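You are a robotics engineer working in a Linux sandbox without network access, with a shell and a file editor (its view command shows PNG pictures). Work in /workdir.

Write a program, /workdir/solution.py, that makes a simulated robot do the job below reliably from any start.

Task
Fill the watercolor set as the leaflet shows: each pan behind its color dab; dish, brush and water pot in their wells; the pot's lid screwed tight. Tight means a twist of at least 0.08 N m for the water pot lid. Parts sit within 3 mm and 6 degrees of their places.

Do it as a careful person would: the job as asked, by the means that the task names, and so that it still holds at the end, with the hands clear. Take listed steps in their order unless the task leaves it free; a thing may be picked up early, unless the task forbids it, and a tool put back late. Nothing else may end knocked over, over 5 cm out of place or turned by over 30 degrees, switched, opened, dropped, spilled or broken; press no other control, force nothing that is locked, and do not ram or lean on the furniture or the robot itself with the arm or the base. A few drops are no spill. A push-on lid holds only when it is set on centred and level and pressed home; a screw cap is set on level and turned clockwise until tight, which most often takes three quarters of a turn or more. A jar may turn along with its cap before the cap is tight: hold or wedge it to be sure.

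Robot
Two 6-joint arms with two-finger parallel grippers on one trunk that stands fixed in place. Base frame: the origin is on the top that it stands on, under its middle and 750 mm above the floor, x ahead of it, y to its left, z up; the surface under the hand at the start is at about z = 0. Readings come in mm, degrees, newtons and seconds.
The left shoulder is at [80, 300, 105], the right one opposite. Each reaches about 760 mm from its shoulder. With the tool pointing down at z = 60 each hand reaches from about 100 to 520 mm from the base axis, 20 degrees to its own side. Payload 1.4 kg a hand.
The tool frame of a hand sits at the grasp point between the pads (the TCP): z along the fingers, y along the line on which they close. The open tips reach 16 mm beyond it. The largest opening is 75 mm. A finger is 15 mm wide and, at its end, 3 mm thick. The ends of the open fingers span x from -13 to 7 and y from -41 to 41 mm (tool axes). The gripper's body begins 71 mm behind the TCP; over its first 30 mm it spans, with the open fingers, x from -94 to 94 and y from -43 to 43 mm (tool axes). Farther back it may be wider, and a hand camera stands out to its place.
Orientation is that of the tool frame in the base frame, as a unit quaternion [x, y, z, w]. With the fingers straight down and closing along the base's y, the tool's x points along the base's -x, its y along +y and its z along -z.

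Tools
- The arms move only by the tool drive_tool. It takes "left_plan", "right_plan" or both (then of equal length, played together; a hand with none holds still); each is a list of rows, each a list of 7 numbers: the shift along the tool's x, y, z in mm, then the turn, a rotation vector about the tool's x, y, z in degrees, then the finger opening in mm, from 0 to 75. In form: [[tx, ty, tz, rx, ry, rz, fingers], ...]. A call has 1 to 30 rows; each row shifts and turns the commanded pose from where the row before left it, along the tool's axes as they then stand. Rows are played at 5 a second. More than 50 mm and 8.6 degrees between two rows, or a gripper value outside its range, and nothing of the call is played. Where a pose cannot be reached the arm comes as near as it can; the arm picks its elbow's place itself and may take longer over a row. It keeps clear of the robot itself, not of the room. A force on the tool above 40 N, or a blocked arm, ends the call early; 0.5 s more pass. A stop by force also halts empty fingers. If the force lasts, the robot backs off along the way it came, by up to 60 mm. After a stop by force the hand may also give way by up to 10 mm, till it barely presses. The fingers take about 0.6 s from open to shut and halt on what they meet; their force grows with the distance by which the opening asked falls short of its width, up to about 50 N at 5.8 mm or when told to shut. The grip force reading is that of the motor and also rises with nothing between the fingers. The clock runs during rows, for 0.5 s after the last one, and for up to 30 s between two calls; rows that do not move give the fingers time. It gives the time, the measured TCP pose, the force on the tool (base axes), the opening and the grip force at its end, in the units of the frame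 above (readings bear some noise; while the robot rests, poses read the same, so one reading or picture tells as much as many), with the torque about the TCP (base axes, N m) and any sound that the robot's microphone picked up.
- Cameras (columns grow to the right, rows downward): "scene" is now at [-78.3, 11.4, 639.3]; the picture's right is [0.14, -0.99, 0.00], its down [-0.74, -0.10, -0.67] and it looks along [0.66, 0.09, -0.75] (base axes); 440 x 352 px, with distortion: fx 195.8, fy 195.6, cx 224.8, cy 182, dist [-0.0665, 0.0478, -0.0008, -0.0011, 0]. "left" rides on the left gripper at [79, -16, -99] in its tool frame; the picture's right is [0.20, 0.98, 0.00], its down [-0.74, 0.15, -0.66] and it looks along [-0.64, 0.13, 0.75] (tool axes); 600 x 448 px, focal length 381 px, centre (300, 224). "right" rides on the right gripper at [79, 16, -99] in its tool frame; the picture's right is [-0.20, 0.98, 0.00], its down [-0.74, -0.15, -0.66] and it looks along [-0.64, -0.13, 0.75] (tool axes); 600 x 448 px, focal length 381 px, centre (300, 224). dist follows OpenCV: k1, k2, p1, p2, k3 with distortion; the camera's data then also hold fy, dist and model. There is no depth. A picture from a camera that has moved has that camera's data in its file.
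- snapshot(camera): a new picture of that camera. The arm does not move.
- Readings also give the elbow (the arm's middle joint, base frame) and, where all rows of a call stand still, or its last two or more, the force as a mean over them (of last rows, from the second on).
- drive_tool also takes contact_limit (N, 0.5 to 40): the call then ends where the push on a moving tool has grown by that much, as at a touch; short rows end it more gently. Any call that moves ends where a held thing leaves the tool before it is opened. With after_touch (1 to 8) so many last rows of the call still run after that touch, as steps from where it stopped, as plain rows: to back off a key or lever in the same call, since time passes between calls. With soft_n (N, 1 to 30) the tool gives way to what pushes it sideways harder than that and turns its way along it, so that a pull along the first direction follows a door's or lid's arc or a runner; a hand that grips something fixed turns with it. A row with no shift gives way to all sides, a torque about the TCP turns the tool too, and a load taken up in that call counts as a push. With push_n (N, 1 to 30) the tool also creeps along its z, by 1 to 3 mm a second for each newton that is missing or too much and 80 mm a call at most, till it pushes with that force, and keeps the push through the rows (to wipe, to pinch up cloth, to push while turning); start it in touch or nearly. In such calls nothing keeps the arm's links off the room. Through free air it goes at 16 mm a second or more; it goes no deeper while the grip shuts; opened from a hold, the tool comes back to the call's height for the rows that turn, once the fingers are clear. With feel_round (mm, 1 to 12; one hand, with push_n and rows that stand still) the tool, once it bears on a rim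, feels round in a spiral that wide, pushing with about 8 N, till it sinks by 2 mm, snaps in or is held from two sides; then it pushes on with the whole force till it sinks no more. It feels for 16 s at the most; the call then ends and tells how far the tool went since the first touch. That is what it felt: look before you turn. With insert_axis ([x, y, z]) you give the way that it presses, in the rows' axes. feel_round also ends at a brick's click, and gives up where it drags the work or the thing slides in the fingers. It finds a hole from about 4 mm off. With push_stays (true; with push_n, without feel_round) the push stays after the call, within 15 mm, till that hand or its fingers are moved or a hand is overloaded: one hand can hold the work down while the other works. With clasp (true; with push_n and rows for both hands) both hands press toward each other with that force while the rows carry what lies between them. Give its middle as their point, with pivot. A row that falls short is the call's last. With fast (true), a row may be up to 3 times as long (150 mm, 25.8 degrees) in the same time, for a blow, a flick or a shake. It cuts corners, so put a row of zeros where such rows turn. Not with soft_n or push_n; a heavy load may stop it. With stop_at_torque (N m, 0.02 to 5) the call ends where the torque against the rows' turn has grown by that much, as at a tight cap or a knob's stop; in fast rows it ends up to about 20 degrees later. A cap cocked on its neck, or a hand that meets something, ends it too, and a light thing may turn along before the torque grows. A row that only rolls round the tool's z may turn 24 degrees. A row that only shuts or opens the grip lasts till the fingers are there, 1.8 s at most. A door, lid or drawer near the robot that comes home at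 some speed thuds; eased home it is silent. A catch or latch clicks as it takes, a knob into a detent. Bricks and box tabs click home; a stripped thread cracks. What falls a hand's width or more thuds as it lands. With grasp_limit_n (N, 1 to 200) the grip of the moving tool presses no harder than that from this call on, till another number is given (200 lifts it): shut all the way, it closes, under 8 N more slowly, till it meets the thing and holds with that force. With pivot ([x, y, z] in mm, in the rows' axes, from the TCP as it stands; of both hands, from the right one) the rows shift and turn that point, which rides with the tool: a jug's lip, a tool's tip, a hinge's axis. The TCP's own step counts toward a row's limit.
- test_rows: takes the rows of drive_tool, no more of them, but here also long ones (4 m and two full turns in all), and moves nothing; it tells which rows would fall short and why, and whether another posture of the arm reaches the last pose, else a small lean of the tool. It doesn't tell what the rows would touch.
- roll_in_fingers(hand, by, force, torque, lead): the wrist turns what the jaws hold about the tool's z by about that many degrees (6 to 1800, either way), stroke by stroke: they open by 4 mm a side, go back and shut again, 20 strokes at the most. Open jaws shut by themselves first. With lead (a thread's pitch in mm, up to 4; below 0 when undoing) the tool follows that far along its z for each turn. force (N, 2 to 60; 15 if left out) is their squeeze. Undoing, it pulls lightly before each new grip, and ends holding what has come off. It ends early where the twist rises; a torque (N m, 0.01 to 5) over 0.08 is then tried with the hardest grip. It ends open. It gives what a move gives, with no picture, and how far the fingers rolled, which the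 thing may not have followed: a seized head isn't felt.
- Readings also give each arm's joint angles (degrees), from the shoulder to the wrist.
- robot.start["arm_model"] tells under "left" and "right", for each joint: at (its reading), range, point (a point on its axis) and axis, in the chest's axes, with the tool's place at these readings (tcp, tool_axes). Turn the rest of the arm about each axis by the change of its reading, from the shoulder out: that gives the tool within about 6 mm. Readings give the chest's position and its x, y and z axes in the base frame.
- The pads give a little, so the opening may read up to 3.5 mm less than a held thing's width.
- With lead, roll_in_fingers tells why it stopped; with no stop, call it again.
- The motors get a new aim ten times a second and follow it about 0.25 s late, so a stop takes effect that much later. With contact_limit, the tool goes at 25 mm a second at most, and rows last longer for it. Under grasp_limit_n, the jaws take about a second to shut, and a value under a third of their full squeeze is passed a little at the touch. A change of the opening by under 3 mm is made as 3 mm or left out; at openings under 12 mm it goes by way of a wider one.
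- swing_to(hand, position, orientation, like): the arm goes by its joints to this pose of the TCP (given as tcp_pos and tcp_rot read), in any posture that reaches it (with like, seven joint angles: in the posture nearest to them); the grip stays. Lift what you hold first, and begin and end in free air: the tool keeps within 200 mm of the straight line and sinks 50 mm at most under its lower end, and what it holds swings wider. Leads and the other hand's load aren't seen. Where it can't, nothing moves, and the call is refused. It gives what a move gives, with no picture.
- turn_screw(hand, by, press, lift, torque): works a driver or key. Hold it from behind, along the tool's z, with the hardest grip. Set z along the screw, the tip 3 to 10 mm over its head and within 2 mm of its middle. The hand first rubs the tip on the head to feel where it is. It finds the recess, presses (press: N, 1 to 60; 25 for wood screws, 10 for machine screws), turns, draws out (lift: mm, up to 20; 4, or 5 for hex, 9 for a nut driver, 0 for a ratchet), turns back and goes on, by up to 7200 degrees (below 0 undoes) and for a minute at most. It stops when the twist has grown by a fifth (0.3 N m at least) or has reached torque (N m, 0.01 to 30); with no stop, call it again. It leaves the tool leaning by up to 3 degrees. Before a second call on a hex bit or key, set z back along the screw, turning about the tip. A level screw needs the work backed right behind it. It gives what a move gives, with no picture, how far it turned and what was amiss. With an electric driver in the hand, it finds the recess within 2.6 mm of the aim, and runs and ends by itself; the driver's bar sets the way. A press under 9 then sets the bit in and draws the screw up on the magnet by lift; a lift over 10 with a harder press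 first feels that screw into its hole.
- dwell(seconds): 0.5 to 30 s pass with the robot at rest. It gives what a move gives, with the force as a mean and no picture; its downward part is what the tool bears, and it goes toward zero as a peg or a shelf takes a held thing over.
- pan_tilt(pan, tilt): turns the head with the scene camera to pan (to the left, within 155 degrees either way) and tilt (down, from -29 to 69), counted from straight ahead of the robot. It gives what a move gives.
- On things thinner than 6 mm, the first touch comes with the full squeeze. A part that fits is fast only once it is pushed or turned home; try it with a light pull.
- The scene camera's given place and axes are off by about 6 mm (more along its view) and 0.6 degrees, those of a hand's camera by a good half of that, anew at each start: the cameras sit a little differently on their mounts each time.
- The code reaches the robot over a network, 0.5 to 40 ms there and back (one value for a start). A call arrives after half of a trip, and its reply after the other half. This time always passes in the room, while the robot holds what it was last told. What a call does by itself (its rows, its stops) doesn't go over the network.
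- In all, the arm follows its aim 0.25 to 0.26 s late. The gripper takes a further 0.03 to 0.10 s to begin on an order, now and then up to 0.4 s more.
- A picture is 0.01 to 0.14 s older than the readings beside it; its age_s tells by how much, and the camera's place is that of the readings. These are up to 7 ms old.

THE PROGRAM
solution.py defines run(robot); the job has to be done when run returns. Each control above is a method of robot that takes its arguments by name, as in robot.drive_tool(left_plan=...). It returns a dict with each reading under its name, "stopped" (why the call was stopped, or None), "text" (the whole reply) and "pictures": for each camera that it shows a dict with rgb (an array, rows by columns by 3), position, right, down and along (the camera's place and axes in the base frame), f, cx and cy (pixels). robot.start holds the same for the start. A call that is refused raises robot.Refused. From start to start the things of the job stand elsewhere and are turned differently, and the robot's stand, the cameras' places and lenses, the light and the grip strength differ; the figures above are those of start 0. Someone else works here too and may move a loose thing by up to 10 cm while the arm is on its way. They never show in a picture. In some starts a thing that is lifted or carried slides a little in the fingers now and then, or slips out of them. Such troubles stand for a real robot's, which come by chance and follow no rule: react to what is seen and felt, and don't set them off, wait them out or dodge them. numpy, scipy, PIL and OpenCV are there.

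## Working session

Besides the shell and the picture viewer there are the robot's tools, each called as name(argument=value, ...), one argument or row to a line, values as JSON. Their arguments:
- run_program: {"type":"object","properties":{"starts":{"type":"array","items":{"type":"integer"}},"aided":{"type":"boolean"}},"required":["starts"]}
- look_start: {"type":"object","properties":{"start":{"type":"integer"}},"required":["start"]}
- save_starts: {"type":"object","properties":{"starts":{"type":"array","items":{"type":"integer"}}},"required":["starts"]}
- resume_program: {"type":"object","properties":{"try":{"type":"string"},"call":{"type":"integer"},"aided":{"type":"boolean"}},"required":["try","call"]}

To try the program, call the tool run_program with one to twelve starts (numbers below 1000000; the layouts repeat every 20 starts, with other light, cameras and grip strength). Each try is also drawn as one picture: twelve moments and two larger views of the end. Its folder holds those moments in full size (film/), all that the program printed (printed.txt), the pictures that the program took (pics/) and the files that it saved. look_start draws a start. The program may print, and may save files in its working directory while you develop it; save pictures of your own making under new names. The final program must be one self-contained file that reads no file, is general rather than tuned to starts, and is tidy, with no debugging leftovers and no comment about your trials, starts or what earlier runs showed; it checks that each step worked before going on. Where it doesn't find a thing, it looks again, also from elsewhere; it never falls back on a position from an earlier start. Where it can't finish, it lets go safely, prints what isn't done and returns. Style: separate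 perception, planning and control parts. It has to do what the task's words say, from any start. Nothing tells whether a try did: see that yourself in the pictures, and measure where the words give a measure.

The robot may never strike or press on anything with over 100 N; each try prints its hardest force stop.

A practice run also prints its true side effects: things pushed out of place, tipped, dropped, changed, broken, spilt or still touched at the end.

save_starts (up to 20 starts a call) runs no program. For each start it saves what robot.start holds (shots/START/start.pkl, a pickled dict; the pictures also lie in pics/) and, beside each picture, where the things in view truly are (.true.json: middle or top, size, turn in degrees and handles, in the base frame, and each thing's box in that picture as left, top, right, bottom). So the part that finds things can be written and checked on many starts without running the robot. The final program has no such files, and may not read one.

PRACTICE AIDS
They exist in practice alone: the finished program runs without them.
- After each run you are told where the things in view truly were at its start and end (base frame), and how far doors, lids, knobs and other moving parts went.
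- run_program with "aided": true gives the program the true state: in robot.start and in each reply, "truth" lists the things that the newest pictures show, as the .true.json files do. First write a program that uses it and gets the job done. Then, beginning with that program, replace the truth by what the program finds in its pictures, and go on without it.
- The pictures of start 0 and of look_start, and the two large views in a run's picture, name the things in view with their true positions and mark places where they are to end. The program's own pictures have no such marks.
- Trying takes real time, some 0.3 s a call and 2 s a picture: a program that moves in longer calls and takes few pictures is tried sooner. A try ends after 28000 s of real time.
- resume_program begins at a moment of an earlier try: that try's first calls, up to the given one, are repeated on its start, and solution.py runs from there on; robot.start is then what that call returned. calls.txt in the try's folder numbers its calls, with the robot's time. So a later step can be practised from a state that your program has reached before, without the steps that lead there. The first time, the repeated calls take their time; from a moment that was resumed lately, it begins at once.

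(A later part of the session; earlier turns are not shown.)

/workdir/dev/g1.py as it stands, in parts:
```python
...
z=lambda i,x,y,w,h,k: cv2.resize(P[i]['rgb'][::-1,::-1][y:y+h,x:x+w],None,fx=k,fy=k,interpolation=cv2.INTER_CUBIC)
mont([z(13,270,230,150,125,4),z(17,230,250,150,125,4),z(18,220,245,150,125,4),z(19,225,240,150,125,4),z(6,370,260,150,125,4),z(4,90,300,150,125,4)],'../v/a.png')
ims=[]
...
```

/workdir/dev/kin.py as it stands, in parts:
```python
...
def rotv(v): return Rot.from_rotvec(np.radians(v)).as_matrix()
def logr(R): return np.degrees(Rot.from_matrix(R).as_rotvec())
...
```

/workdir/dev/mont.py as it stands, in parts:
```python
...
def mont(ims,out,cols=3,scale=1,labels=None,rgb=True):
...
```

run_program(
  starts=[0,13,15],
  aided=true,
)

```text
start 0: the program ran to its end; ended at 171 s after 170 calls; force stops 0; side effects: none; picture: runs/004_start0/film.png
truly, at the start (base frame, mm): large watercolor pan middle [380.0, 440.0, 19.0], turned -68.0 degrees; large watercolor pan middle [300.0, -70.0, 19.0], turned -89.0 degrees; square water pot middle [290.0, -152.0, 33.0], turned 81.0 degrees; large watercolor pan middle [220.0, 310.0, 19.0], turned -99.0 degrees; large watercolor pan middle [380.0, 375.0, 19.0], turned -110.0 degrees; short wash brush middle [409.0, 120.0, 23.0], turned -90.0 degrees; large watercolor pan middle [220.0, -70.0, 19.0], turned -95.0 degrees; large watercolor pan middle [220.0, 375.0, 19.0], turned -94.0 degrees; large watercolor pan middle [363.0, -90.0, 19.0], turned 19.0 degrees; large watercolor pan middle [307.0, 302.0, 19.0], turned -143.0 degrees; small mixing dish middle [210.0, -222.0, 20.0], turned 155.0 degrees; large watercolor pan middle [312.0, 390.0, 19.0], turned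 -175.0 degrees; large watercolor pan middle [380.0, 310.0, 19.0], turned -76.0 degrees; water pot lid middle [309.0, -283.0, 18.0], turned 88.0 degrees; watercolor board middle [305.0, 120.0, 12.0], turned -90.0 degrees; wooden pan holder middle [285.0, 120.0, 21.0], turned -90.0 degrees
truly, at the end (base frame, mm): large watercolor pan middle [300.0, 440.0, 19.0], turned -77.0 degrees; large watercolor pan middle [300.0, -70.0, 19.0], turned -89.0 degrees; square water pot middle [290.0, -152.0, 33.0], turned 81.0 degrees; large watercolor pan middle [220.0, 310.0, 19.0], turned -99.0 degrees; large watercolor pan middle [380.0, 375.0, 19.0], turned -110.0 degrees; short wash brush middle [409.0, 120.0, 23.0], turned -90.0 degrees; large watercolor pan middle [220.0, -70.0, 19.0], turned -95.0 degrees; large watercolor pan middle [220.0, 375.0, 19.0], turned -94.0 degrees; large watercolor pan middle [220.0, 440.0, 19.0], turned -83.0 degrees; large watercolor pan middle [363.0, -90.0, 19.0], turned 19.0 degrees; large watercolor pan middle [307.0, 302.0, 19.0], turned -143.0 degrees; small mixing dish middle [210.0, -222.0, 20.0], turned 155.0 degrees; large watercolor pan middle [312.0, 390.0, 19.0], turned -175.0 degrees; large watercolor pan middle [380.0, 310.0, 19.0], turned -76.0 degrees; water pot lid middle [309.0, -283.0, 18.0], turned 88.0 degrees; wooden pan holder middle [285.0, 120.0, 21.0], turned -90.0 degrees

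start 13: the program ran to its end; ended at 178 s after 170 calls; force stops 0; side effects: none; picture: runs/004_start13/film.png
truly, at the start (base frame, mm): large watercolor pan middle [380.0, 240.0, 19.0], turned -68.0 degrees; large watercolor pan middle [300.0, 240.0, 19.0], turned -77.0 degrees; large watercolor pan middle [300.0, -270.0, 19.0], turned -89.0 degrees; square water pot middle [256.0, -350.0, 33.0], turned 29.0 degrees; large watercolor pan middle [220.0, 110.0, 19.0], turned -99.0 degrees; large watercolor pan middle [370.0, 187.0, 19.0], turned 23.0 degrees; short wash brush middle [409.0, -80.0, 23.0], turned -90.0 degrees; large watercolor pan middle [233.0, -255.0, 19.0], turned -15.0 degrees; large watercolor pan middle [220.0, 175.0, 19.0], turned -94.0 degrees; large watercolor pan middle [220.0, 240.0, 19.0], turned -83.0 degrees; large watercolor pan middle [380.0, -270.0, 19.0], turned -110.0 degrees; large watercolor pan middle [300.0, 110.0, 19.0], turned -110.0 degrees; small mixing dish middle [220.0, -480.0, 20.0], turned 80.0 degrees; large watercolor pan middle [300.0, 175.0, 19.0], turned -102.0 degrees; large watercolor pan middle [380.0, 110.0, 19.0], turned -76.0 degrees; napkin middle [562.0, 327.0, 18.0], its own corners [[598.0, 361.0, 1.0], [642.0, 278.0, 1.0], [567.0, 400.0, 1.0], [527.0, 420.0, 1.0]], 22% lying open
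truly, at the end (base frame, mm): large watercolor pan middle [380.0, 240.0, 19.0], turned -68.0 degrees; large watercolor pan middle [300.0, 240.0, 19.0], turned -77.0 degrees; large watercolor pan middle [300.0, -270.0, 19.0], turned -89.0 degrees; square water pot middle [256.0, -350.0, 33.0], turned 29.0 degrees; large watercolor pan middle [220.0, 110.0, 19.0], turned -99.0 degrees; large watercolor pan middle [370.0, 187.0, 19.0], turned 23.0 degrees; short wash brush middle [409.0, -80.0, 23.0], turned -90.0 degrees; large watercolor pan middle [233.0, -255.0, 19.0], turned -15.0 degrees; large watercolor pan middle [220.0, 175.0, 19.0], turned -94.0 degrees; large watercolor pan middle [220.0, 240.0, 19.0], turned -83.0 degrees; large watercolor pan middle [380.0, -270.0, 19.0], turned -110.0 degrees; large watercolor pan middle [300.0, 110.0, 19.0], turned -110.0 degrees; small mixing dish middle [220.0, -480.0, 20.0], turned 80.0 degrees; large watercolor pan middle [300.0, 175.0, 19.0], turned -102.0 degrees; large watercolor pan middle [380.0, 110.0, 19.0], turned -76.0 degrees; water pot lid middle [305.0, -473.0, 18.0], turned -61.0 degrees

start 15: the program ran to its end; ended at 182 s after 170 calls; force stops 0; side effects: none; picture: runs/004_start15/film.png
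truly, at the start (base frame, mm): large watercolor pan middle [364.0, 338.0, 19.0], turned -162.0 degrees; large watercolor pan middle [300.0, 340.0, 19.0], turned -77.0 degrees; large watercolor pan middle [300.0, -170.0, 19.0], turned -89.0 degrees; square water pot middle [378.0, -245.0, 33.0], turned -160.0 degrees; large watercolor pan middle [220.0, 210.0, 19.0], turned -99.0 degrees; large watercolor pan middle [380.0, 275.0, 19.0], turned -110.0 degrees; short wash brush middle [409.0, 20.0, 23.0], turned -90.0 degrees; large watercolor pan middle [239.0, -165.0, 19.0], turned -132.0 degrees; large watercolor pan middle [220.0, 275.0, 19.0], turned -94.0 degrees; large watercolor pan middle [220.0, 340.0, 19.0], turned -83.0 degrees; large watercolor pan middle [380.0, -170.0, 19.0], turned -110.0 degrees; large watercolor pan middle [319.0, 203.0, 19.0], turned 124.0 degrees; small mixing dish middle [212.0, -373.0, 20.0], turned 116.0 degrees; large watercolor pan middle [312.0, 293.0, 19.0], turned -33.0 degrees; large watercolor pan middle [380.0, 210.0, 19.0], turned -76.0 degrees; water pot lid middle [289.0, -237.0, 18.0], turned -158.0 degrees
truly, at the end (base frame, mm): large watercolor pan middle [364.0, 338.0, 19.0], turned -162.0 degrees; large watercolor pan middle [300.0, 340.0, 19.0], turned -77.0 degrees; large watercolor pan middle [300.0, -170.0, 19.0], turned -89.0 degrees; square water pot middle [378.0, -245.0, 33.0], turned -160.0 degrees; large watercolor pan middle [220.0, 210.0, 19.0], turned -99.0 degrees; large watercolor pan middle [380.0, 275.0, 19.0], turned -110.0 degrees; short wash brush middle [409.0, 20.0, 23.0], turned -90.0 degrees; large watercolor pan middle [239.0, -165.0, 19.0], turned -132.0 degrees; large watercolor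 pan middle [220.0, 275.0, 19.0], turned -94.0 degrees; large watercolor pan middle [220.0, 340.0, 19.0], turned -83.0 degrees; large watercolor pan middle [380.0, -170.0, 19.0], turned -110.0 degrees; large watercolor pan middle [319.0, 203.0, 19.0], turned 124.0 degrees; small mixing dish middle [212.0, -373.0, 20.0], turned 116.0 degrees; large watercolor pan middle [312.0, 293.0, 19.0], turned -33.0 degrees; large watercolor pan middle [380.0, 210.0, 19.0], turned -76.0 degrees; water pot lid middle [289.0, -237.0, 18.0], turned -158.0 degrees
```

```bash
cd /workdir/dev; cat > g2.py <<'EOF'
import pickle;from kin import *;from mont import *
D=pickle.load(open('../runs/004_start13/log.pkl','rb'));L=D['log']
g=lambda im:(255*(im/255.)**0.55).astype('u1')
ims=[g(L[i]['pic']['rgb']) for i in (0,3)]
o=[]
for im in ims:
    im=cv2.resize(im[130:],None,fx=3,fy=3,interpolation=cv2.INTER_CUBIC)
    for x in range(0,600,20): cv2.line(im,(x*3+1,0),(x*3+1,8),(255,0,0),1); cv2.putText(im,str(x),(x*3-10,20),0,0.4,(255,0,0),1)
    for y in range(140,448,20): cv2.line(im,(0,(y-130)*3+1),(8,(y-130)*3+1),(255,0,0),1); cv2.putText(im,str(y),(10,(y-130)*3+5),0,0.4,(255,0,0),1)
    o.append(im)
mont(o,'../v/a.png',cols=1)
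print([l['gap'] for l in L[:6]])
EOF
python3 g2.py
```

```text
[75.1, 59.9, 45.0, 30.1, 14.9, 0.0]
```

View /workdir/v/a.png

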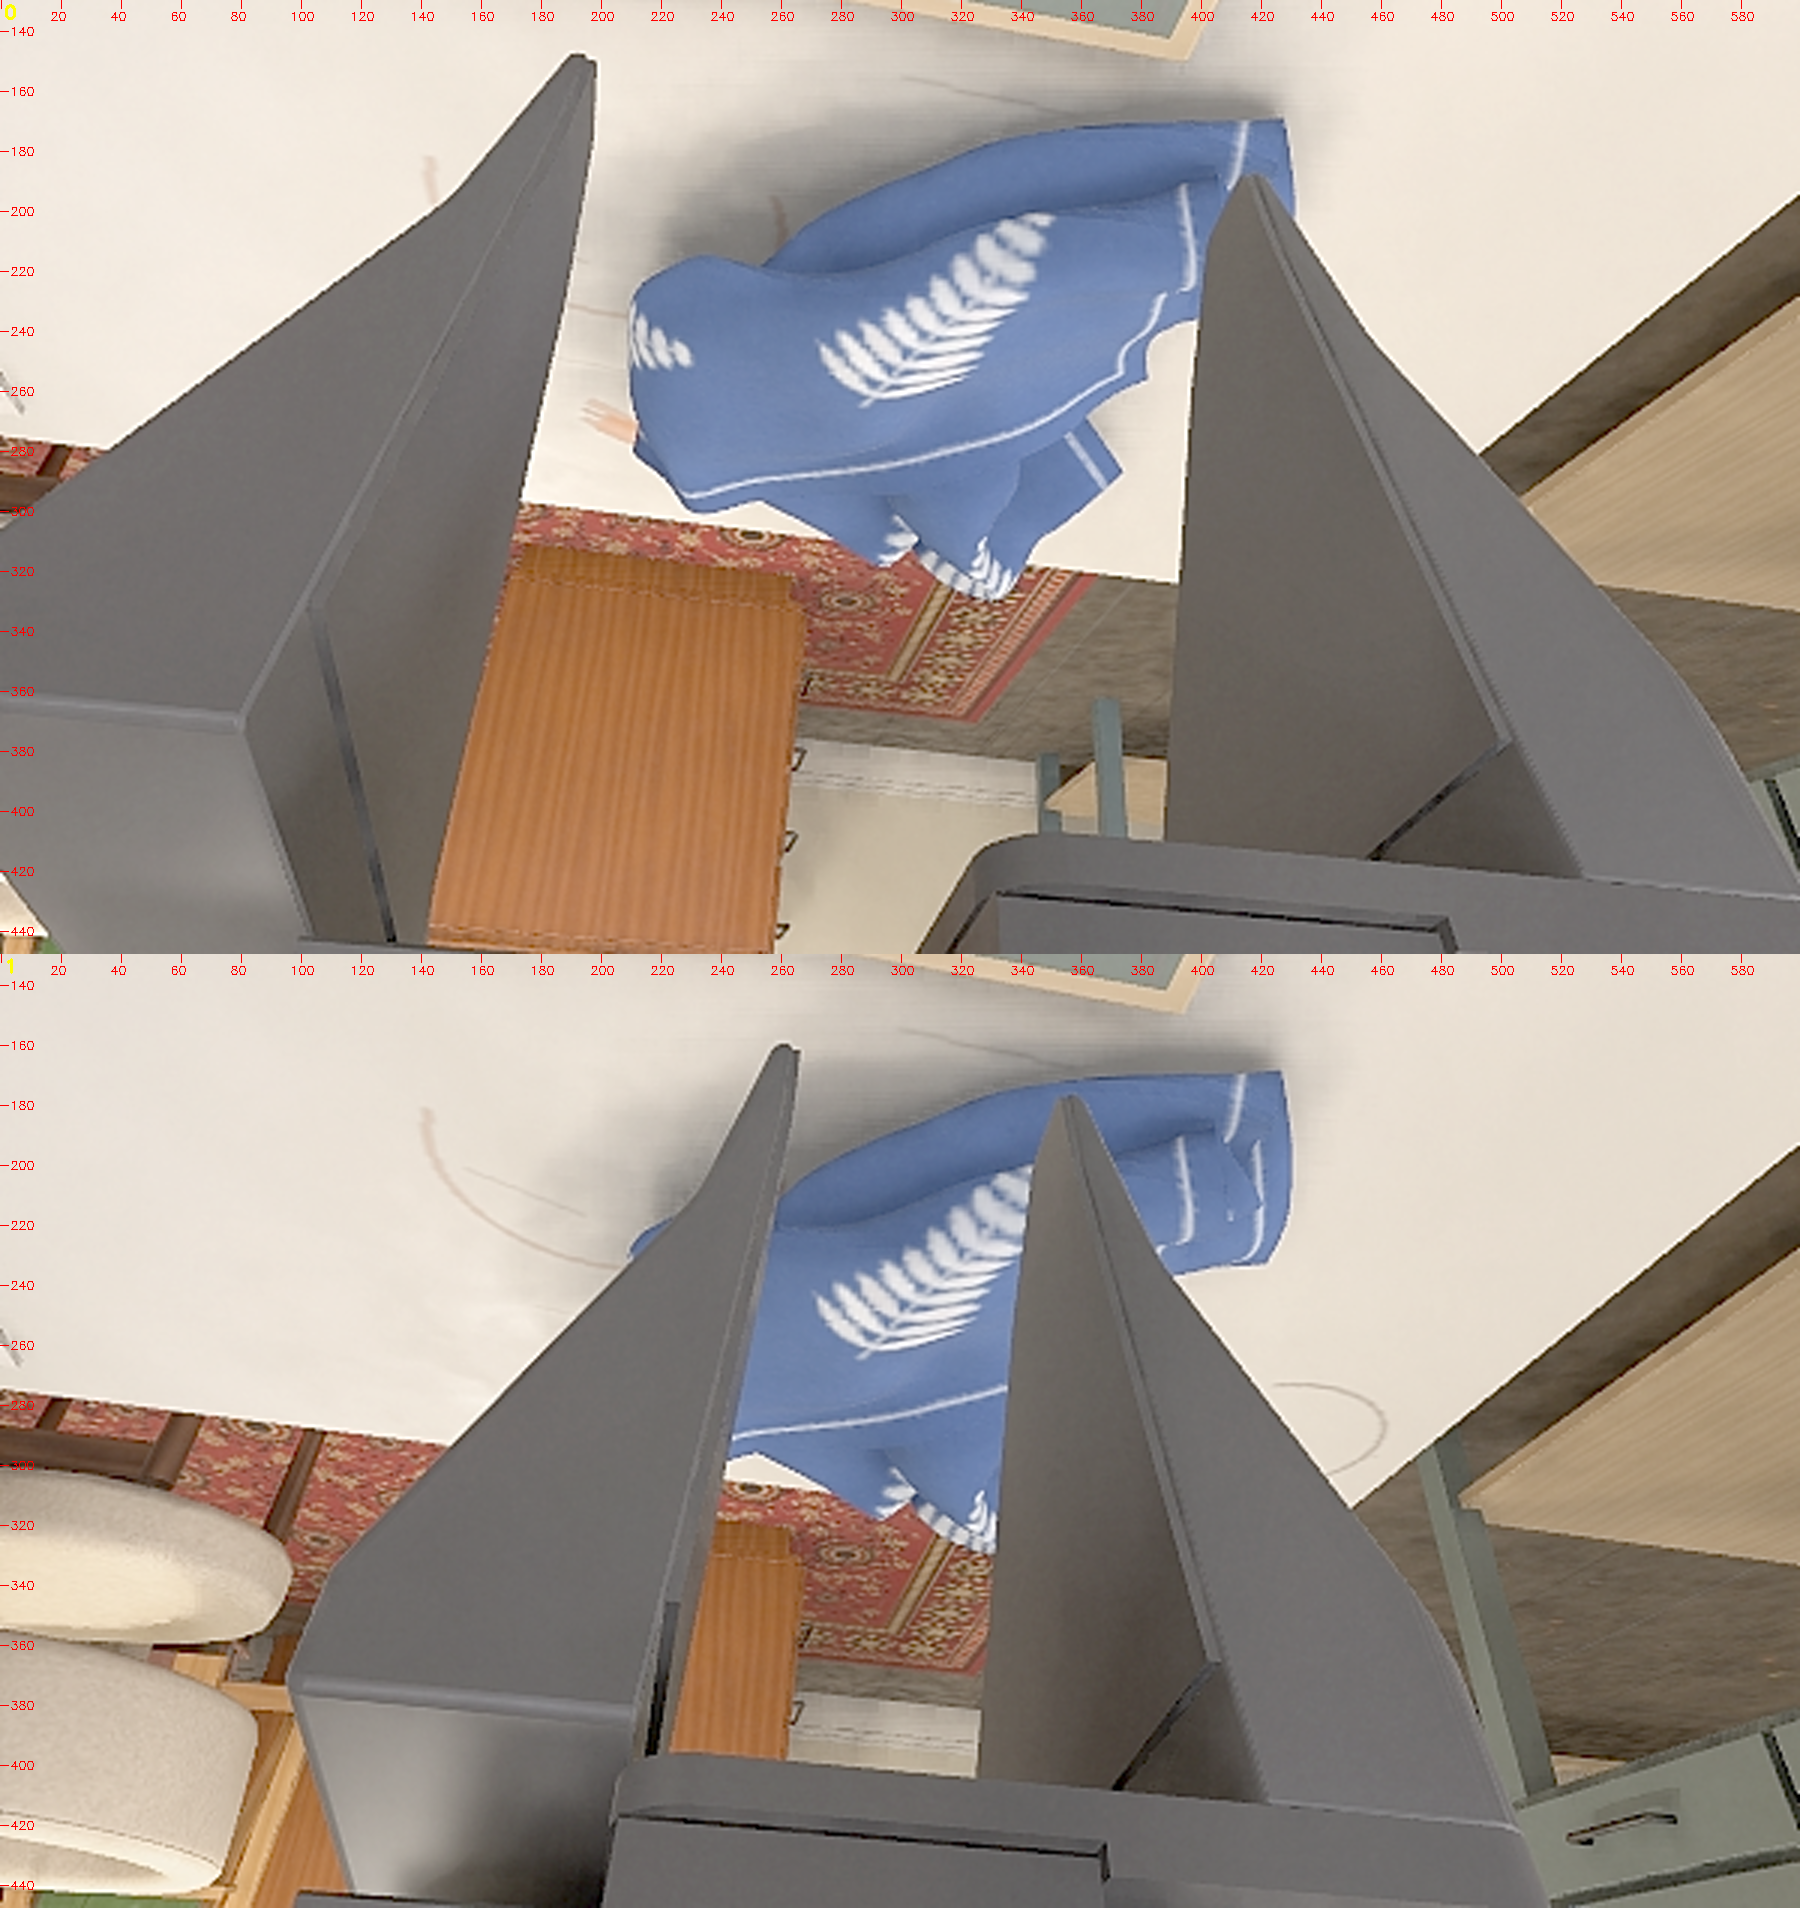

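```bash
cd /workdir/dev; cat > ef.py <<'EOF'
import numpy as np, cv2
from scipy.ndimage import gaussian_filter1d
from kin import *
def proj(X,p,Rc,f=381.,c=(299.5,223.5)):
    Q=(X-p)@Rc
    return Q[:,:2]/Q[:,2:]*f+c, Q[:,2]
def sample(img,uv):
    sh=uv.shape[:-1]; m=uv.reshape(sh[0],-1,2).astype('f4')
    return cv2.remap(img,m,None,cv2.INTER_LINEAR,borderMode=cv2.BORDER_REPLICATE).reshape(*sh,-1)
def cands(img,uv,n,reach,want,K=3):
    t=np.arange(-reach-2,reach+2.01,0.5); tan=n[:,::-1]*[1,-1]
    g=uv[:,None,None]+n[:,None,None]*t[None,:,None,None]+tan[:,None,None]*np.array([-1.5,-.5,.5,1.5])[None,None,:,None]
    prof=sample(img,g).mean(2)
    d=gaussian_filter1d(prof,1.3,axis=1,order=1)*2
    w=np.linalg.norm(want,axis=1)>0
    r=np.where(w[:,None],np.einsum('ntc,nc->nt',d,want),np.linalg.norm(d,axis=2))
    a,b,c=r[:,:-2],r[:,1:-1],r[:,2:]
    pk=np.where((b>a)&(b>=c)&(np.abs(t[1:-1])<=reach),b,0)
    off=t[1:-1]+0.25*(a-c)/np.minimum(a-2*b+c,-1e-6)
    i=np.argsort(-pk,axis=1)[:,:K]
    return np.take_along_axis(off,i,1),np.maximum(np.take_along_axis(pk,i,1),0)
def seg(a,b,step,trim=1.0):
    a=np.array(a,float);b=np.array(b,float);L=np.linalg.norm(b-a)
    return a,b,L
EOF
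cat > ba.py <<'EOF'
import pickle,sys;from ef import *;from mont import *
from scipy.optimize import least_squares
np.set_printoptions(suppress=True,linewidth=200,precision=2)
G0=dict(pitch=29.4,y0=113.5,xb=45.,xf=-5.5,ww=23.,wl=33.,dx=-22.5,dw=20.,dl=8.,sx=-51,sy=40.,sl=143.,sw=9.,px=35.,py=-98.,pw=37.,cx=-31.,cy=-95.,cr=26.5,f=381.,u0=299.5,v0=223.5,ex=0.)
names=list(G0)
LUM=np.array([.3,.59,.11]);LUM=LUM/np.linalg.norm(LUM)
def model(g):
    X=[];N=[];W=[];T=[]
    def rect(cx,cy,lx,ly,nx,ny,want,tag,fx=.85,fy=.85):
        for s in (1,-1):
            for t in np.linspace(-fy,fy,ny): X.append([cx+s*lx/2,cy+t*ly/2,0]);N.append([s,0,0]);W.append(want);T.append(tag)
            for t in np.linspace(-fx,fx,nx): X.append([cx+t*lx/2,cy+s*ly/2,0]);N.append([0,s,0]);W.append(want);T.append(tag)
    for xr in (g['xb'],g['xf']):
        for k in range(6):
            y=g['y0']-k*g['pitch']
            rect(xr,y,g['wl'],g['ww'],6,4,LUM,0)
            rect(xr+g['dx'],y,g['dl'],g['dw'],2,4,np.zeros(3),1,.2,.65)
    rect(g['sx'],g['sy'],g['sw'],g['sl'],2,24,LUM,2,.5,.97)
    rect(g['px'],g['py'],g['pw'],g['pw'],8,8,LUM,3)
    for a in np.linspace(0,2*np.pi,32,endpoint=False):
        n=[np.cos(a),np.sin(a),0];X.append([g['cx']+g['cr']*n[0],g['cy']+g['cr']*n[1],0]);N.append(n);W.append(LUM);T.append(4)
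    rect(0,0,140,270,24,44,-LUM,5,.97,.98)
    return np.array(X),np.array(N,float),np.array(W),np.array(T)
def look(X,N,p,Rc,f=381.,c=(299.5,223.5)):
    uv,z=proj(X,p,Rc,f,c); t=proj(X+0.5*np.cross([0,0,1.],N),p,Rc,f,c)[0]-uv; o=proj(X+0.5*N,p,Rc,f,c)[0]-uv
    n=t[:,::-1]*[1,-1]; n/=np.linalg.norm(n,axis=1)[:,None]; n*=np.sign((n*o).sum(1))[:,None]
    ok=(z>20)&(uv[:,0]>4)&(uv[:,0]<595)&(uv[:,1]>4)&(uv[:,1]<443)
    return uv,n,ok
def fmask(logs):
    S=np.array([l['pic']['rgb'].astype('f4').max(2) for l in logs]); m=(np.percentile(S,85,axis=0)<110).astype('u1')
    m=cv2.morphologyEx(m,cv2.MORPH_OPEN,np.ones((3,3))); m[:130]=0
    return cv2.dilate(m,np.ones((11,11)))
def coarse(img,X,N,W,p,Rc,mask):
    b=cv2.GaussianBlur(img,(0,0),2.0);gx=cv2.Sobel(b,-1,1,0)/8;gy=cv2.Sobel(b,-1,0,1)/8
    gx[mask>0]=0;gy[mask>0]=0
    best=None
    for roll in (-4,-2,0,2,4):
        R2=Rc@rotv([0,0,roll]); uv,n,ok=look(X,N,p,R2); uv,n,w=uv[ok],n[ok],W[ok]
        s=np.array([(a,b) for a in range(-44,45,3) for b in range(-44,45,3)],float)
        g=uv[:,None]+s[None]; ins=(g[...,0]>0)&(g[...,0]<599)&(g[...,1]>0)&(g[...,1]<447)
        d=sample(gx,g)*n[:,None,:1]+sample(gy,g)*n[:,None,1:]
        r=np.where((np.abs(w).sum(1)>0)[:,None],np.einsum('nsc,nc->ns',d,w),np.linalg.norm(d,axis=2))
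        sc=(np.clip(r,-12,12)*ins).sum(0); i=sc.argmax()
        if best is None or sc[i]>best[0]: best=(sc[i],R2@rotv(np.degrees([s[i,1]/381,-s[i,0]/381,0])))
    return best[1]
def fit(img,X,N,W,p,Rc,mask,f=381.,c=(299.5,223.5),reaches=(12,8,4,2.5)):
    p0=p.copy()
    for reach in reaches:
        uv,n,ok=look(X,N,p,Rc,f,c); ok[ok]&=mask[uv[ok,1].astype(int),uv[ok,0].astype(int)]==0
        idx=np.where(ok)[0]; uv=uv[ok];n=n[ok]
        off,st=cands(img,uv,n,reach,W[ok]); pos=(uv*n).sum(1)[:,None]+off
        for it in range(5):
            u,z=proj(X[idx],p,Rc,f,c); r=pos-(u*n).sum(1)[:,None]; sg=max(reach/3/(1+it*.3),0.5)
            w=(st>3)*np.minimum(st/20,1)/(1+(r/sg)**2)**2; k=w.argmax(1); a=np.arange(len(k)); w=w[a,k];r=r[a,k]
            J=np.array([((proj(X[idx],p+d[:3],rotv(d[3:])@Rc,f,c)[0]-u)*n).sum(1)/.01 for d in np.eye(6)*.01]).T
            Hh=(J*w[:,None]).T@J/sg**2; Pr=np.diag([1/8**2]*3+[1/4**2]*3)
            d=np.linalg.solve(Hh+Pr,(J*w[:,None]).T@r/sg**2+Pr@np.r_[p0-p,0,0,0]); p=p+d[:3];Rc=rotv(d[3:])@Rc
    good=w>0.1
    return p,Rc,dict(idx=idx[good],n=n[good],pos=pos[a,k][good],w=w[good],r=r[good],tot=len(idx),H=Hh)
def campose(pic): return pic['position'].copy(),Rot.from_matrix(np.c_[pic['right'],pic['down'],pic['along']]).as_matrix()
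if __name__=='__main__':
  V=[];g=dict(G0)
  for run in ('004_start0','004_start13','004_start15'):
    D=pickle.load(open(f'../runs/{run}/log.pkl','rb'))
    for hand in ('left','right'):
        logs=[l for l in D['log'] if l['hand']==hand][6:]; m=fmask(logs)
        for l in logs:
            img=l['pic']['rgb'].astype('f4'); p,Rc=campose(l['pic']); p-=D['H']; X,N,W,T=model(g)
            Rc=coarse(img,X,N,W,p,Rc,m); p,Rc,o=fit(img,X,N,W,p,Rc,m)
            V.append(dict(l=l,run=run,m=m,p=p,Rc=Rc,o=o,H=D['H'],start=D['start']))
        print(run,hand,[round(len(v['o']['idx'])/v['o']['tot'],2) for v in V[-36:]])
  pickle.dump(V,open('V.pkl','wb'))
EOF
time python3 ba.py
```

```text
004_start0 left [0.65, 0.63, 0.67, 0.64, 0.64, 0.71, 0.6, 0.67, 0.58, 0.8, 0.45, 0.64, 0.64, 0.62, 0.64, 0.64, 0.54, 0.62, 0.6, 0.63, 0.64, 0.61, 0.62, 0.59, 0.65, 0.63, 0.68, 0.62, 0.62, 0.55, 0.59, 0.76, 0.55, 0.62, 0.63, 0.5]
004_start0 right [0.71, 0.62, 0.58, 0.62, 0.55, 0.61, 0.66, 0.56, 0.58, 0.54, 0.57, 0.54, 0.73, 0.61, 0.5, 0.61, 0.64, 0.55, 0.64, 0.63, 0.62, 0.66, 0.67, 0.52, 0.57, 0.65, 0.58, 0.59, 0.64, 0.66, 0.63, 0.62, 0.63, 0.68, 0.58, 0.62]
004_start13 left [0.66, 0.63, 0.67, 0.62, 0.71, 0.64, 0.62, 0.64, 0.64, 0.6, 0.62, 0.59, 0.65, 0.64, 0.63, 0.67, 0.67, 0.69, 0.66, 0.62, 0.71, 0.71, 0.62, 0.73, 0.68, 0.49, 0.67, 0.67, 0.6, 0.74, 0.73, 0.64, 0.62, 0.69, 0.6, 0.61]
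004_start13 right [0.72, 0.57, 0.61, 0.66, 0.61, 0.63, 0.67, 0.66, 0.54, 0.64, 0.59, 0.61, 0.66, 0.6, 0.62, 0.73, 0.64, 0.63, 0.69, 0.65, 0.63, 0.59, 0.63, 0.69, 0.62, 0.61, 0.56, 0.58, 0.65, 0.63, 0.61, 0.64, 0.63, 0.64, 0.62, 0.65]
004_start15 left [0.66, 0.59, 0.62, 0.66, 0.62, 0.47, 0.71, 0.39, 0.43, 0.71, 0.59, 0.63, 0.55, 0.55, 0.41, 0.59, 0.61, 0.63, 0.62, 0.74, 0.63, 0.72, 0.57, 0.6, 0.62, 0.58, 0.51, 0.61, 0.75, 0.64, 0.58, 0.63, 0.48, 0.64, 0.76, 0.62]
004_start15 right [0.67, 0.65, 0.53, 0.7, 0.61, 0.65, 0.65, 0.61, 0.64, 0.62, 0.63, 0.83, 0.68, 0.61, 0.61, 0.68, 0.62, 0.78, 0.64, 0.64, 0.63, 0.6, 0.64, 0.65, 0.63, 0.64, 0.76, 0.72, 0.64, 0.58, 0.62, 0.66, 0.64, 0.58, 0.64, 0.59]
real	0m38.809s
user	0m37.956s
sys	0m3.641s
```

```bash
cd /workdir/dev; cat > ba2.py <<'EOF'
from ba import *
V=pickle.load(open('V.pkl','rb'));g=dict(G0)
free=[n for n in names if n!='ex']
for outer in range(7):
    X,N,W,T=model(g); dX=[]
    for n in free:
        g2=dict(g);g2[n]+=.01; dX.append((model(g2)[0],g2))
    A=np.eye(len(free))*1e-3;b=np.zeros(len(free));rs=[];ts=[];fr=[]
    for v in V:
        c=(g['u0'],g['v0'])
        v['p'],v['Rc'],o=fit(v['l']['pic']['rgb'].astype('f4'),X,N,W,v['p'],v['Rc'],v['m'],g['f'],c,(10,6,4) if outer<3 else (6,3,2) if outer<5 else (2,))
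        v['o']=o; i=o['idx'];n=o['n'];p=v['p'];Rc=v['Rc']; u=proj(X[i],p,Rc,g['f'],c)[0]; r=o['pos']-(u*n).sum(1)
        J=np.array([((proj(X[i],p+d[:3],rotv(d[3:])@Rc,g['f'],c)[0]-u)*n).sum(1)/.01 for d in np.eye(6)*.01]).T
        K=np.array([((proj(X2[i],p,Rc,g2['f'],(g2['u0'],g2['v0']))[0]-u)*n).sum(1)/.01 for X2,g2 in dX]).T
        w=np.sqrt(o['w'])[:,None];J*=w;K*=w;rw=r*w[:,0]; Pj=np.linalg.pinv(J)
        K=K-J@(Pj@K);rw=rw-J@(Pj@rw);A+=K.T@K;b+=K.T@rw;rs.append(r);ts.append(T[i]);fr.append(len(i)/o['tot'])
    d=np.linalg.solve(A,b)
    for n,x in zip(free,d): g[n]+=x
    rs=np.concatenate(rs);ts=np.concatenate(ts)
    print({k:round(float(x),2) for k,x in g.items()},[round(float(rs[ts==t].std()),2) for t in range(6)],np.mean(fr).round(2),np.min(fr))
pickle.dump((V,g),open('V2.pkl','wb'))
ims=[]
for v in V[0:216:37]:
    im=v['l']['pic']['rgb'].copy(); u=proj(X,v['p'],v['Rc'],g['f'],(g['u0'],g['v0']))[0]
    for j,x in enumerate(u):
        if 0<x[0]<599 and 0<x[1]<447: cv2.circle(im,tuple(np.round(x).astype(int)),1,(0,255,0) if j in v['o']['idx'] else (255,0,0),-1)
    ims.append(im)
mont(ims,'../v/a.png')
EOF
time python3 ba2.py
```

```text
{'pitch': 29.28, 'y0': 113.16, 'xb': 45.15, 'xf': -5.49, 'ww': 22.87, 'wl': 32.87, 'dx': -22.52, 'dw': 19.86, 'dl': 8.04, 'sx': -51.12, 'sy': 40.21, 'sl': 143.33, 'sw': 8.92, 'px': 35.26, 'py': -98.07, 'pw': 36.9, 'cx': -31.01, 'cy': -94.71, 'cr': 26.52, 'f': 381.31, 'u0': 299.23, 'v0': 222.97, 'ex': 0.0} [0.34, 0.34, 0.53, 0.44, 0.47, 0.37] 0.67 0.4753694581280788
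{'pitch': 29.19, 'y0': 112.81, 'xb': 45.29, 'xf': -5.51, 'ww': 22.78, 'wl': 32.81, 'dx': -22.52, 'dw': 19.75, 'dl': 8.05, 'sx': -51.29, 'sy': 40.17, 'sl': 143.31, 'sw': 8.89, 'px': 35.4, 'py': -98.16, 'pw': 36.75, 'cx': -30.94, 'cy': -94.5, 'cr': 26.49, 'f': 381.68, 'u0': 299.23, 'v0': 222.72, 'ex': 0.0} [0.31, 0.33, 0.54, 0.36, 0.47, 0.36] 0.72 0.5528255528255528
{'pitch': 29.11, 'y0': 112.38, 'xb': 45.53, 'xf': -5.59, 'ww': 22.71, 'wl': 32.76, 'dx': -22.51, 'dw': 19.67, 'dl': 8.04, 'sx': -51.55, 'sy': 40.02, 'sl': 143.14, 'sw': 8.79, 'px': 35.45, 'py': -98.22, 'pw': 36.67, 'cx': -30.64, 'cy': -94.35, 'cr': 26.43, 'f': 381.93, 'u0': 299.39, 'v0': 222.93, 'ex': 0.0} [0.3, 0.32, 0.57, 0.26, 0.42, 0.36] 0.75 0.6420323325635104
{'pitch': 29.06, 'y0': 112.17, 'xb': 45.82, 'xf': -5.71, 'ww': 22.67, 'wl': 32.7, 'dx': -22.49, 'dw': 19.63, 'dl': 8.0, 'sx': -51.73, 'sy': 39.97, 'sl': 143.04, 'sw': 8.7, 'px': 35.51, 'py': -98.22, 'pw': 36.66, 'cx': -30.32, 'cy': -94.25, 'cr': 26.42, 'f': 381.19, 'u0': 299.44, 'v0': 223.06, 'ex': 0.0} [0.24, 0.28, 0.36, 0.2, 0.31, 0.26] 0.77 0.6341463414634146
{'pitch': 29.05, 'y0': 112.09, 'xb': 46.09, 'xf': -5.79, 'ww': 22.66, 'wl': 32.66, 'dx': -22.47, 'dw': 19.62, 'dl': 7.98, 'sx': -51.82, 'sy': 39.97, 'sl': 142.99, 'sw': 8.68, 'px': 35.58, 'py': -98.22, 'pw': 36.65, 'cx': -30.02, 'cy': -94.22, 'cr': 26.42, 'f': 380.59, 'u0': 299.46, 'v0': 223.07, 'ex': 0.0} [0.24, 0.34, 0.22, 0.18, 0.36, 0.21] 0.86 0.7399103139013453
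{'pitch': 29.04, 'y0': 112.07, 'xb': 46.19, 'xf': -5.84, 'ww': 22.65, 'wl': 32.65, 'dx': -22.46, 'dw': 19.62, 'dl': 7.96, 'sx': -51.87, 'sy': 39.97, 'sl': 142.97, 'sw': 8.67, 'px': 35.62, 'py': -98.22, 'pw': 36.65, 'cx': -29.92, 'cy': -94.2, 'cr': 26.42, 'f': 380.2, 'u0': 299.48, 'v0': 222.96, 'ex': 0.0} [0.19, 0.3, 0.19, 0.17, 0.22, 0.19] 0.94 0.8292682926829268
{'pitch': 29.04, 'y0': 112.06, 'xb': 46.22, 'xf': -5.86, 'ww': 22.65, 'wl': 32.65, 'dx': -22.47, 'dw': 19.62, 'dl': 7.96, 'sx': -51.89, 'sy': 39.96, 'sl': 142.96, 'sw': 8.67, 'px': 35.62, 'py': -98.22, 'pw': 36.65, 'cx': -29.9, 'cy': -94.19, 'cr': 26.42, 'f': 380.03, 'u0': 299.5, 'v0': 222.88, 'ex': 0.0} [0.17, 0.27, 0.17, 0.15, 0.15, 0.18] 0.95 0.8319783197831978
real	0m21.907s
user	0m21.084s
sys	0m0.931s
```

View /workdir/v/a.png

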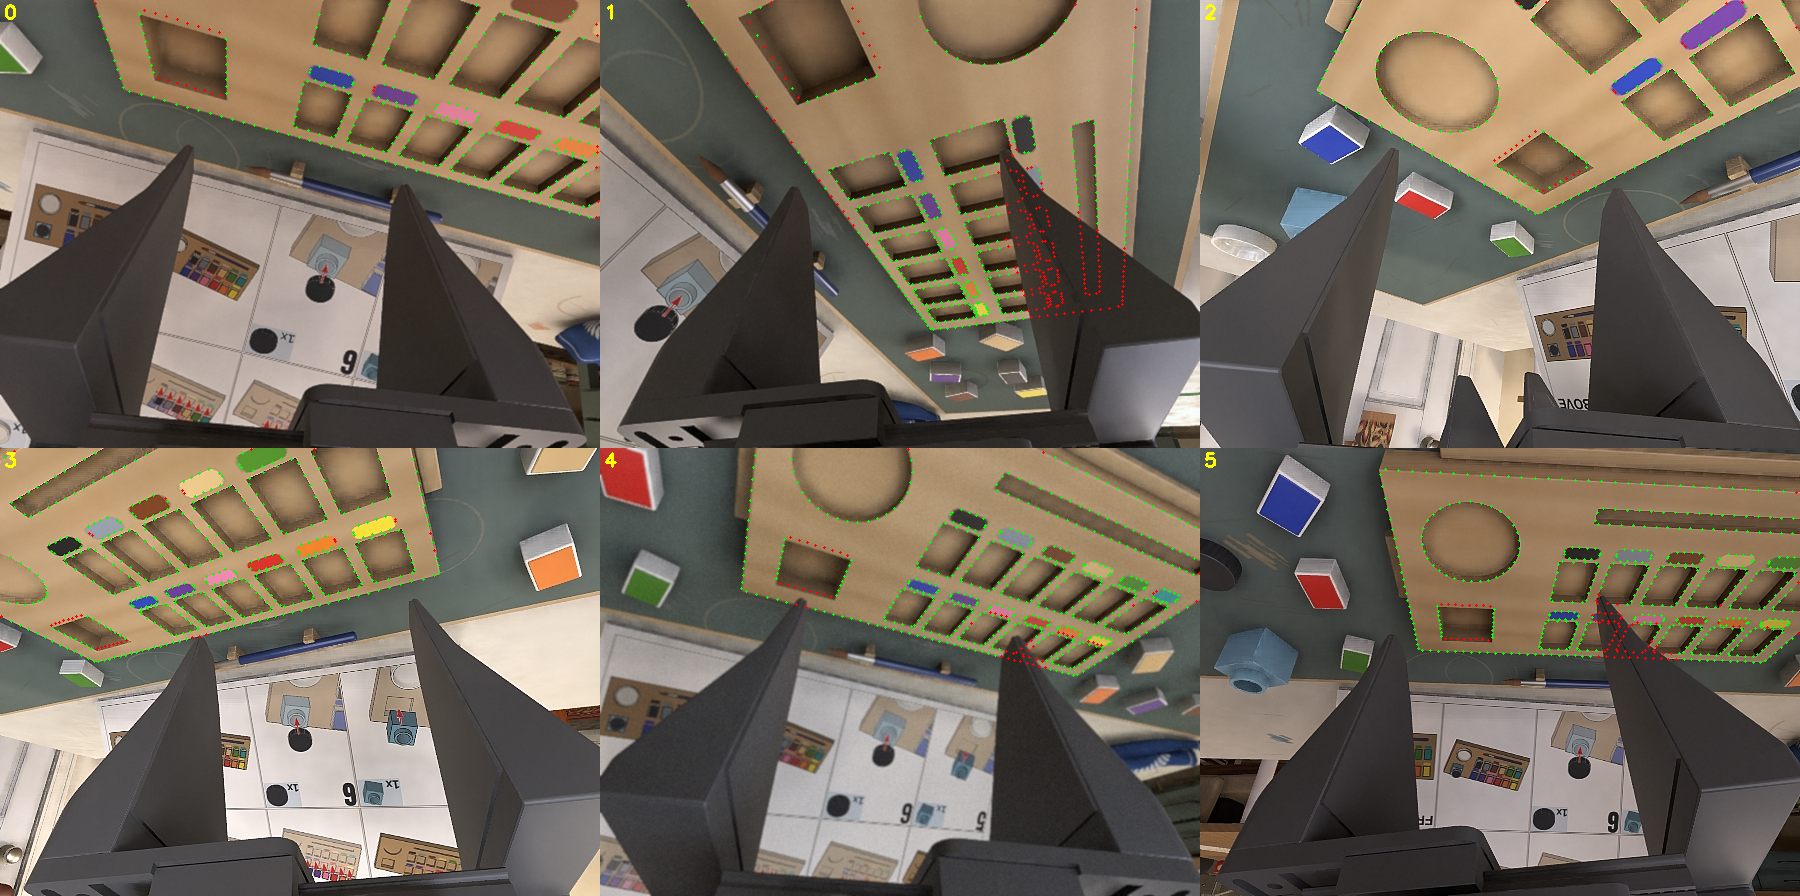

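```bash
cd /workdir/dev; sed -i "s/^V=pickle.load(open('V.pkl','rb'));g=dict(G0)/V,g=pickle.load(open('V2.pkl','rb'));g['px']=38./; s/(10,6,4) if outer<3 else (6,3,2) if outer<5 else (2,)/(4,2) if outer<3 else (2,)/" ba2.py; python3 ba2.py | tail -2
cat > ke.py <<'EOF'
from ba import *
V,g=pickle.load(open('V2.pkl','rb'))
np.set_printoptions(precision=2)
for run in ('004_start0','004_start13','004_start15'):
  for hand in ('left','right'):
    S=[v for v in V if v['run']==run and v['l']['hand']==hand]; k=Kin(S[0]['start'],hand)
    E=[]
    for v in S:
        l=v['l']; p0,R0=campose(l['pic']); p,R=k.fk(l['q'])
        E.append(np.r_[v['p']+v['H']-p0,logr(v['Rc']@R0.T),l['R'].T@(p0-l['p']),logr(l['R'].T@R0),p-l['p'],logr(R@l['R'].T)])
    E=np.array(E);print(run,hand);print(' mean',E.mean(0));print(' std ',E.std(0))
EOF
python3 ke.py
```

```text
{'pitch': 29.04, 'y0': 112.05, 'xb': 46.23, 'xf': -5.88, 'ww': 22.65, 'wl': 32.66, 'dx': -22.47, 'dw': 19.63, 'dl': 7.96, 'sx': -51.91, 'sy': 39.96, 'sl': 142.96, 'sw': 8.68, 'px': 38.21, 'py': -98.23, 'pw': 36.65, 'cx': -29.9, 'cy': -94.2, 'cr': 26.42, 'f': 379.97, 'u0': 299.54, 'v0': 222.84, 'ex': 0.0} [0.17, 0.25, 0.16, 0.13, 0.14, 0.18] 0.98 0.8780487804878049
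{'pitch': 29.04, 'y0': 112.05, 'xb': 46.23, 'xf': -5.88, 'ww': 22.65, 'wl': 32.66, 'dx': -22.47, 'dw': 19.63, 'dl': 7.96, 'sx': -51.91, 'sy': 39.96, 'sl': 142.96, 'sw': 8.68, 'px': 38.21, 'py': -98.23, 'pw': 36.65, 'cx': -29.9, 'cy': -94.2, 'cr': 26.42, 'f': 379.97, 'u0': 299.54, 'v0': 222.84, 'ex': 0.0} [0.17, 0.25, 0.16, 0.13, 0.14, 0.18] 0.98 0.8753387533875339
004_start0 left
 mean [  -0.2    -0.42   -0.65   -0.88   -0.9     0.88   79.08  -17.21 -100.24  -34.28  -27.96   74.74   -0.09   -0.1    -0.03   -0.     -0.01   -0.02]
 std  [0.61 1.01 0.96 0.43 0.4  0.15 0.58 0.22 0.2  0.05 0.06 0.05 0.21 0.21 0.18 0.07 0.05 0.05]
004_start0 right
 mean [  4.68  -4.38   3.42  -2.56   1.37  -0.9   79.82  15.73 -98.56 -29.47 -36.2   96.87  -0.08  -0.03  -0.16   0.02   0.     0.01]
 std  [1.76 1.62 2.12 0.25 0.24 0.12 0.51 0.57 0.18 0.06 0.05 0.04 0.27 0.21 0.29 0.07 0.05 0.05]
004_start13 left
 mean [  -0.44   -6.42   -7.92   -0.66   -0.85   -0.56   79.3   -15.71 -100.33  -34.39  -28.07   74.66   -0.14    0.1    -0.02   -0.01   -0.01   -0.01]
 std  [1.65 2.01 1.12 0.16 0.19 0.13 0.51 0.54 0.26 0.09 0.05 0.06 0.24 0.2  0.28 0.06 0.05 0.06]
004_start13 right
 mean [  5.28  -9.03   2.03  -2.13   2.78  -1.48  79.11  17.3  -98.28 -29.46 -36.32  96.77  -0.03   0.13  -0.01   0.01  -0.02  -0.01]
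 std  [1.23 1.59 2.18 0.48 0.36 0.2  0.71 0.24 0.25 0.08 0.06 0.06 0.17 0.19 0.17 0.06 0.07 0.07]
004_start15 left
 mean [  3.05   2.27  -3.36   2.96  -0.48  -3.65  78.42 -16.69 -99.87 -34.36 -27.96  74.65  -0.11  -0.01  -0.1   -0.02  -0.02   0.  ]
 std  [1.85 2.04 2.67 0.52 0.64 0.3  0.29 0.44 0.22 0.05 0.04 0.05 0.26 0.16 0.22 0.05 0.06 0.06]
004_start15 right
 mean [ -4.89   5.72   0.73   1.12   0.27  -4.14  78.91  15.81 -98.6  -29.51 -36.24  96.77  -0.13   0.07  -0.11  -0.    -0.     0.  ]
 std  [5.25 3.08 1.05 0.56 0.57 0.26 0.5  0.26 0.19 0.06 0.06 0.05 0.24 0.19 0.26 0.07 0.06 0.06]
```

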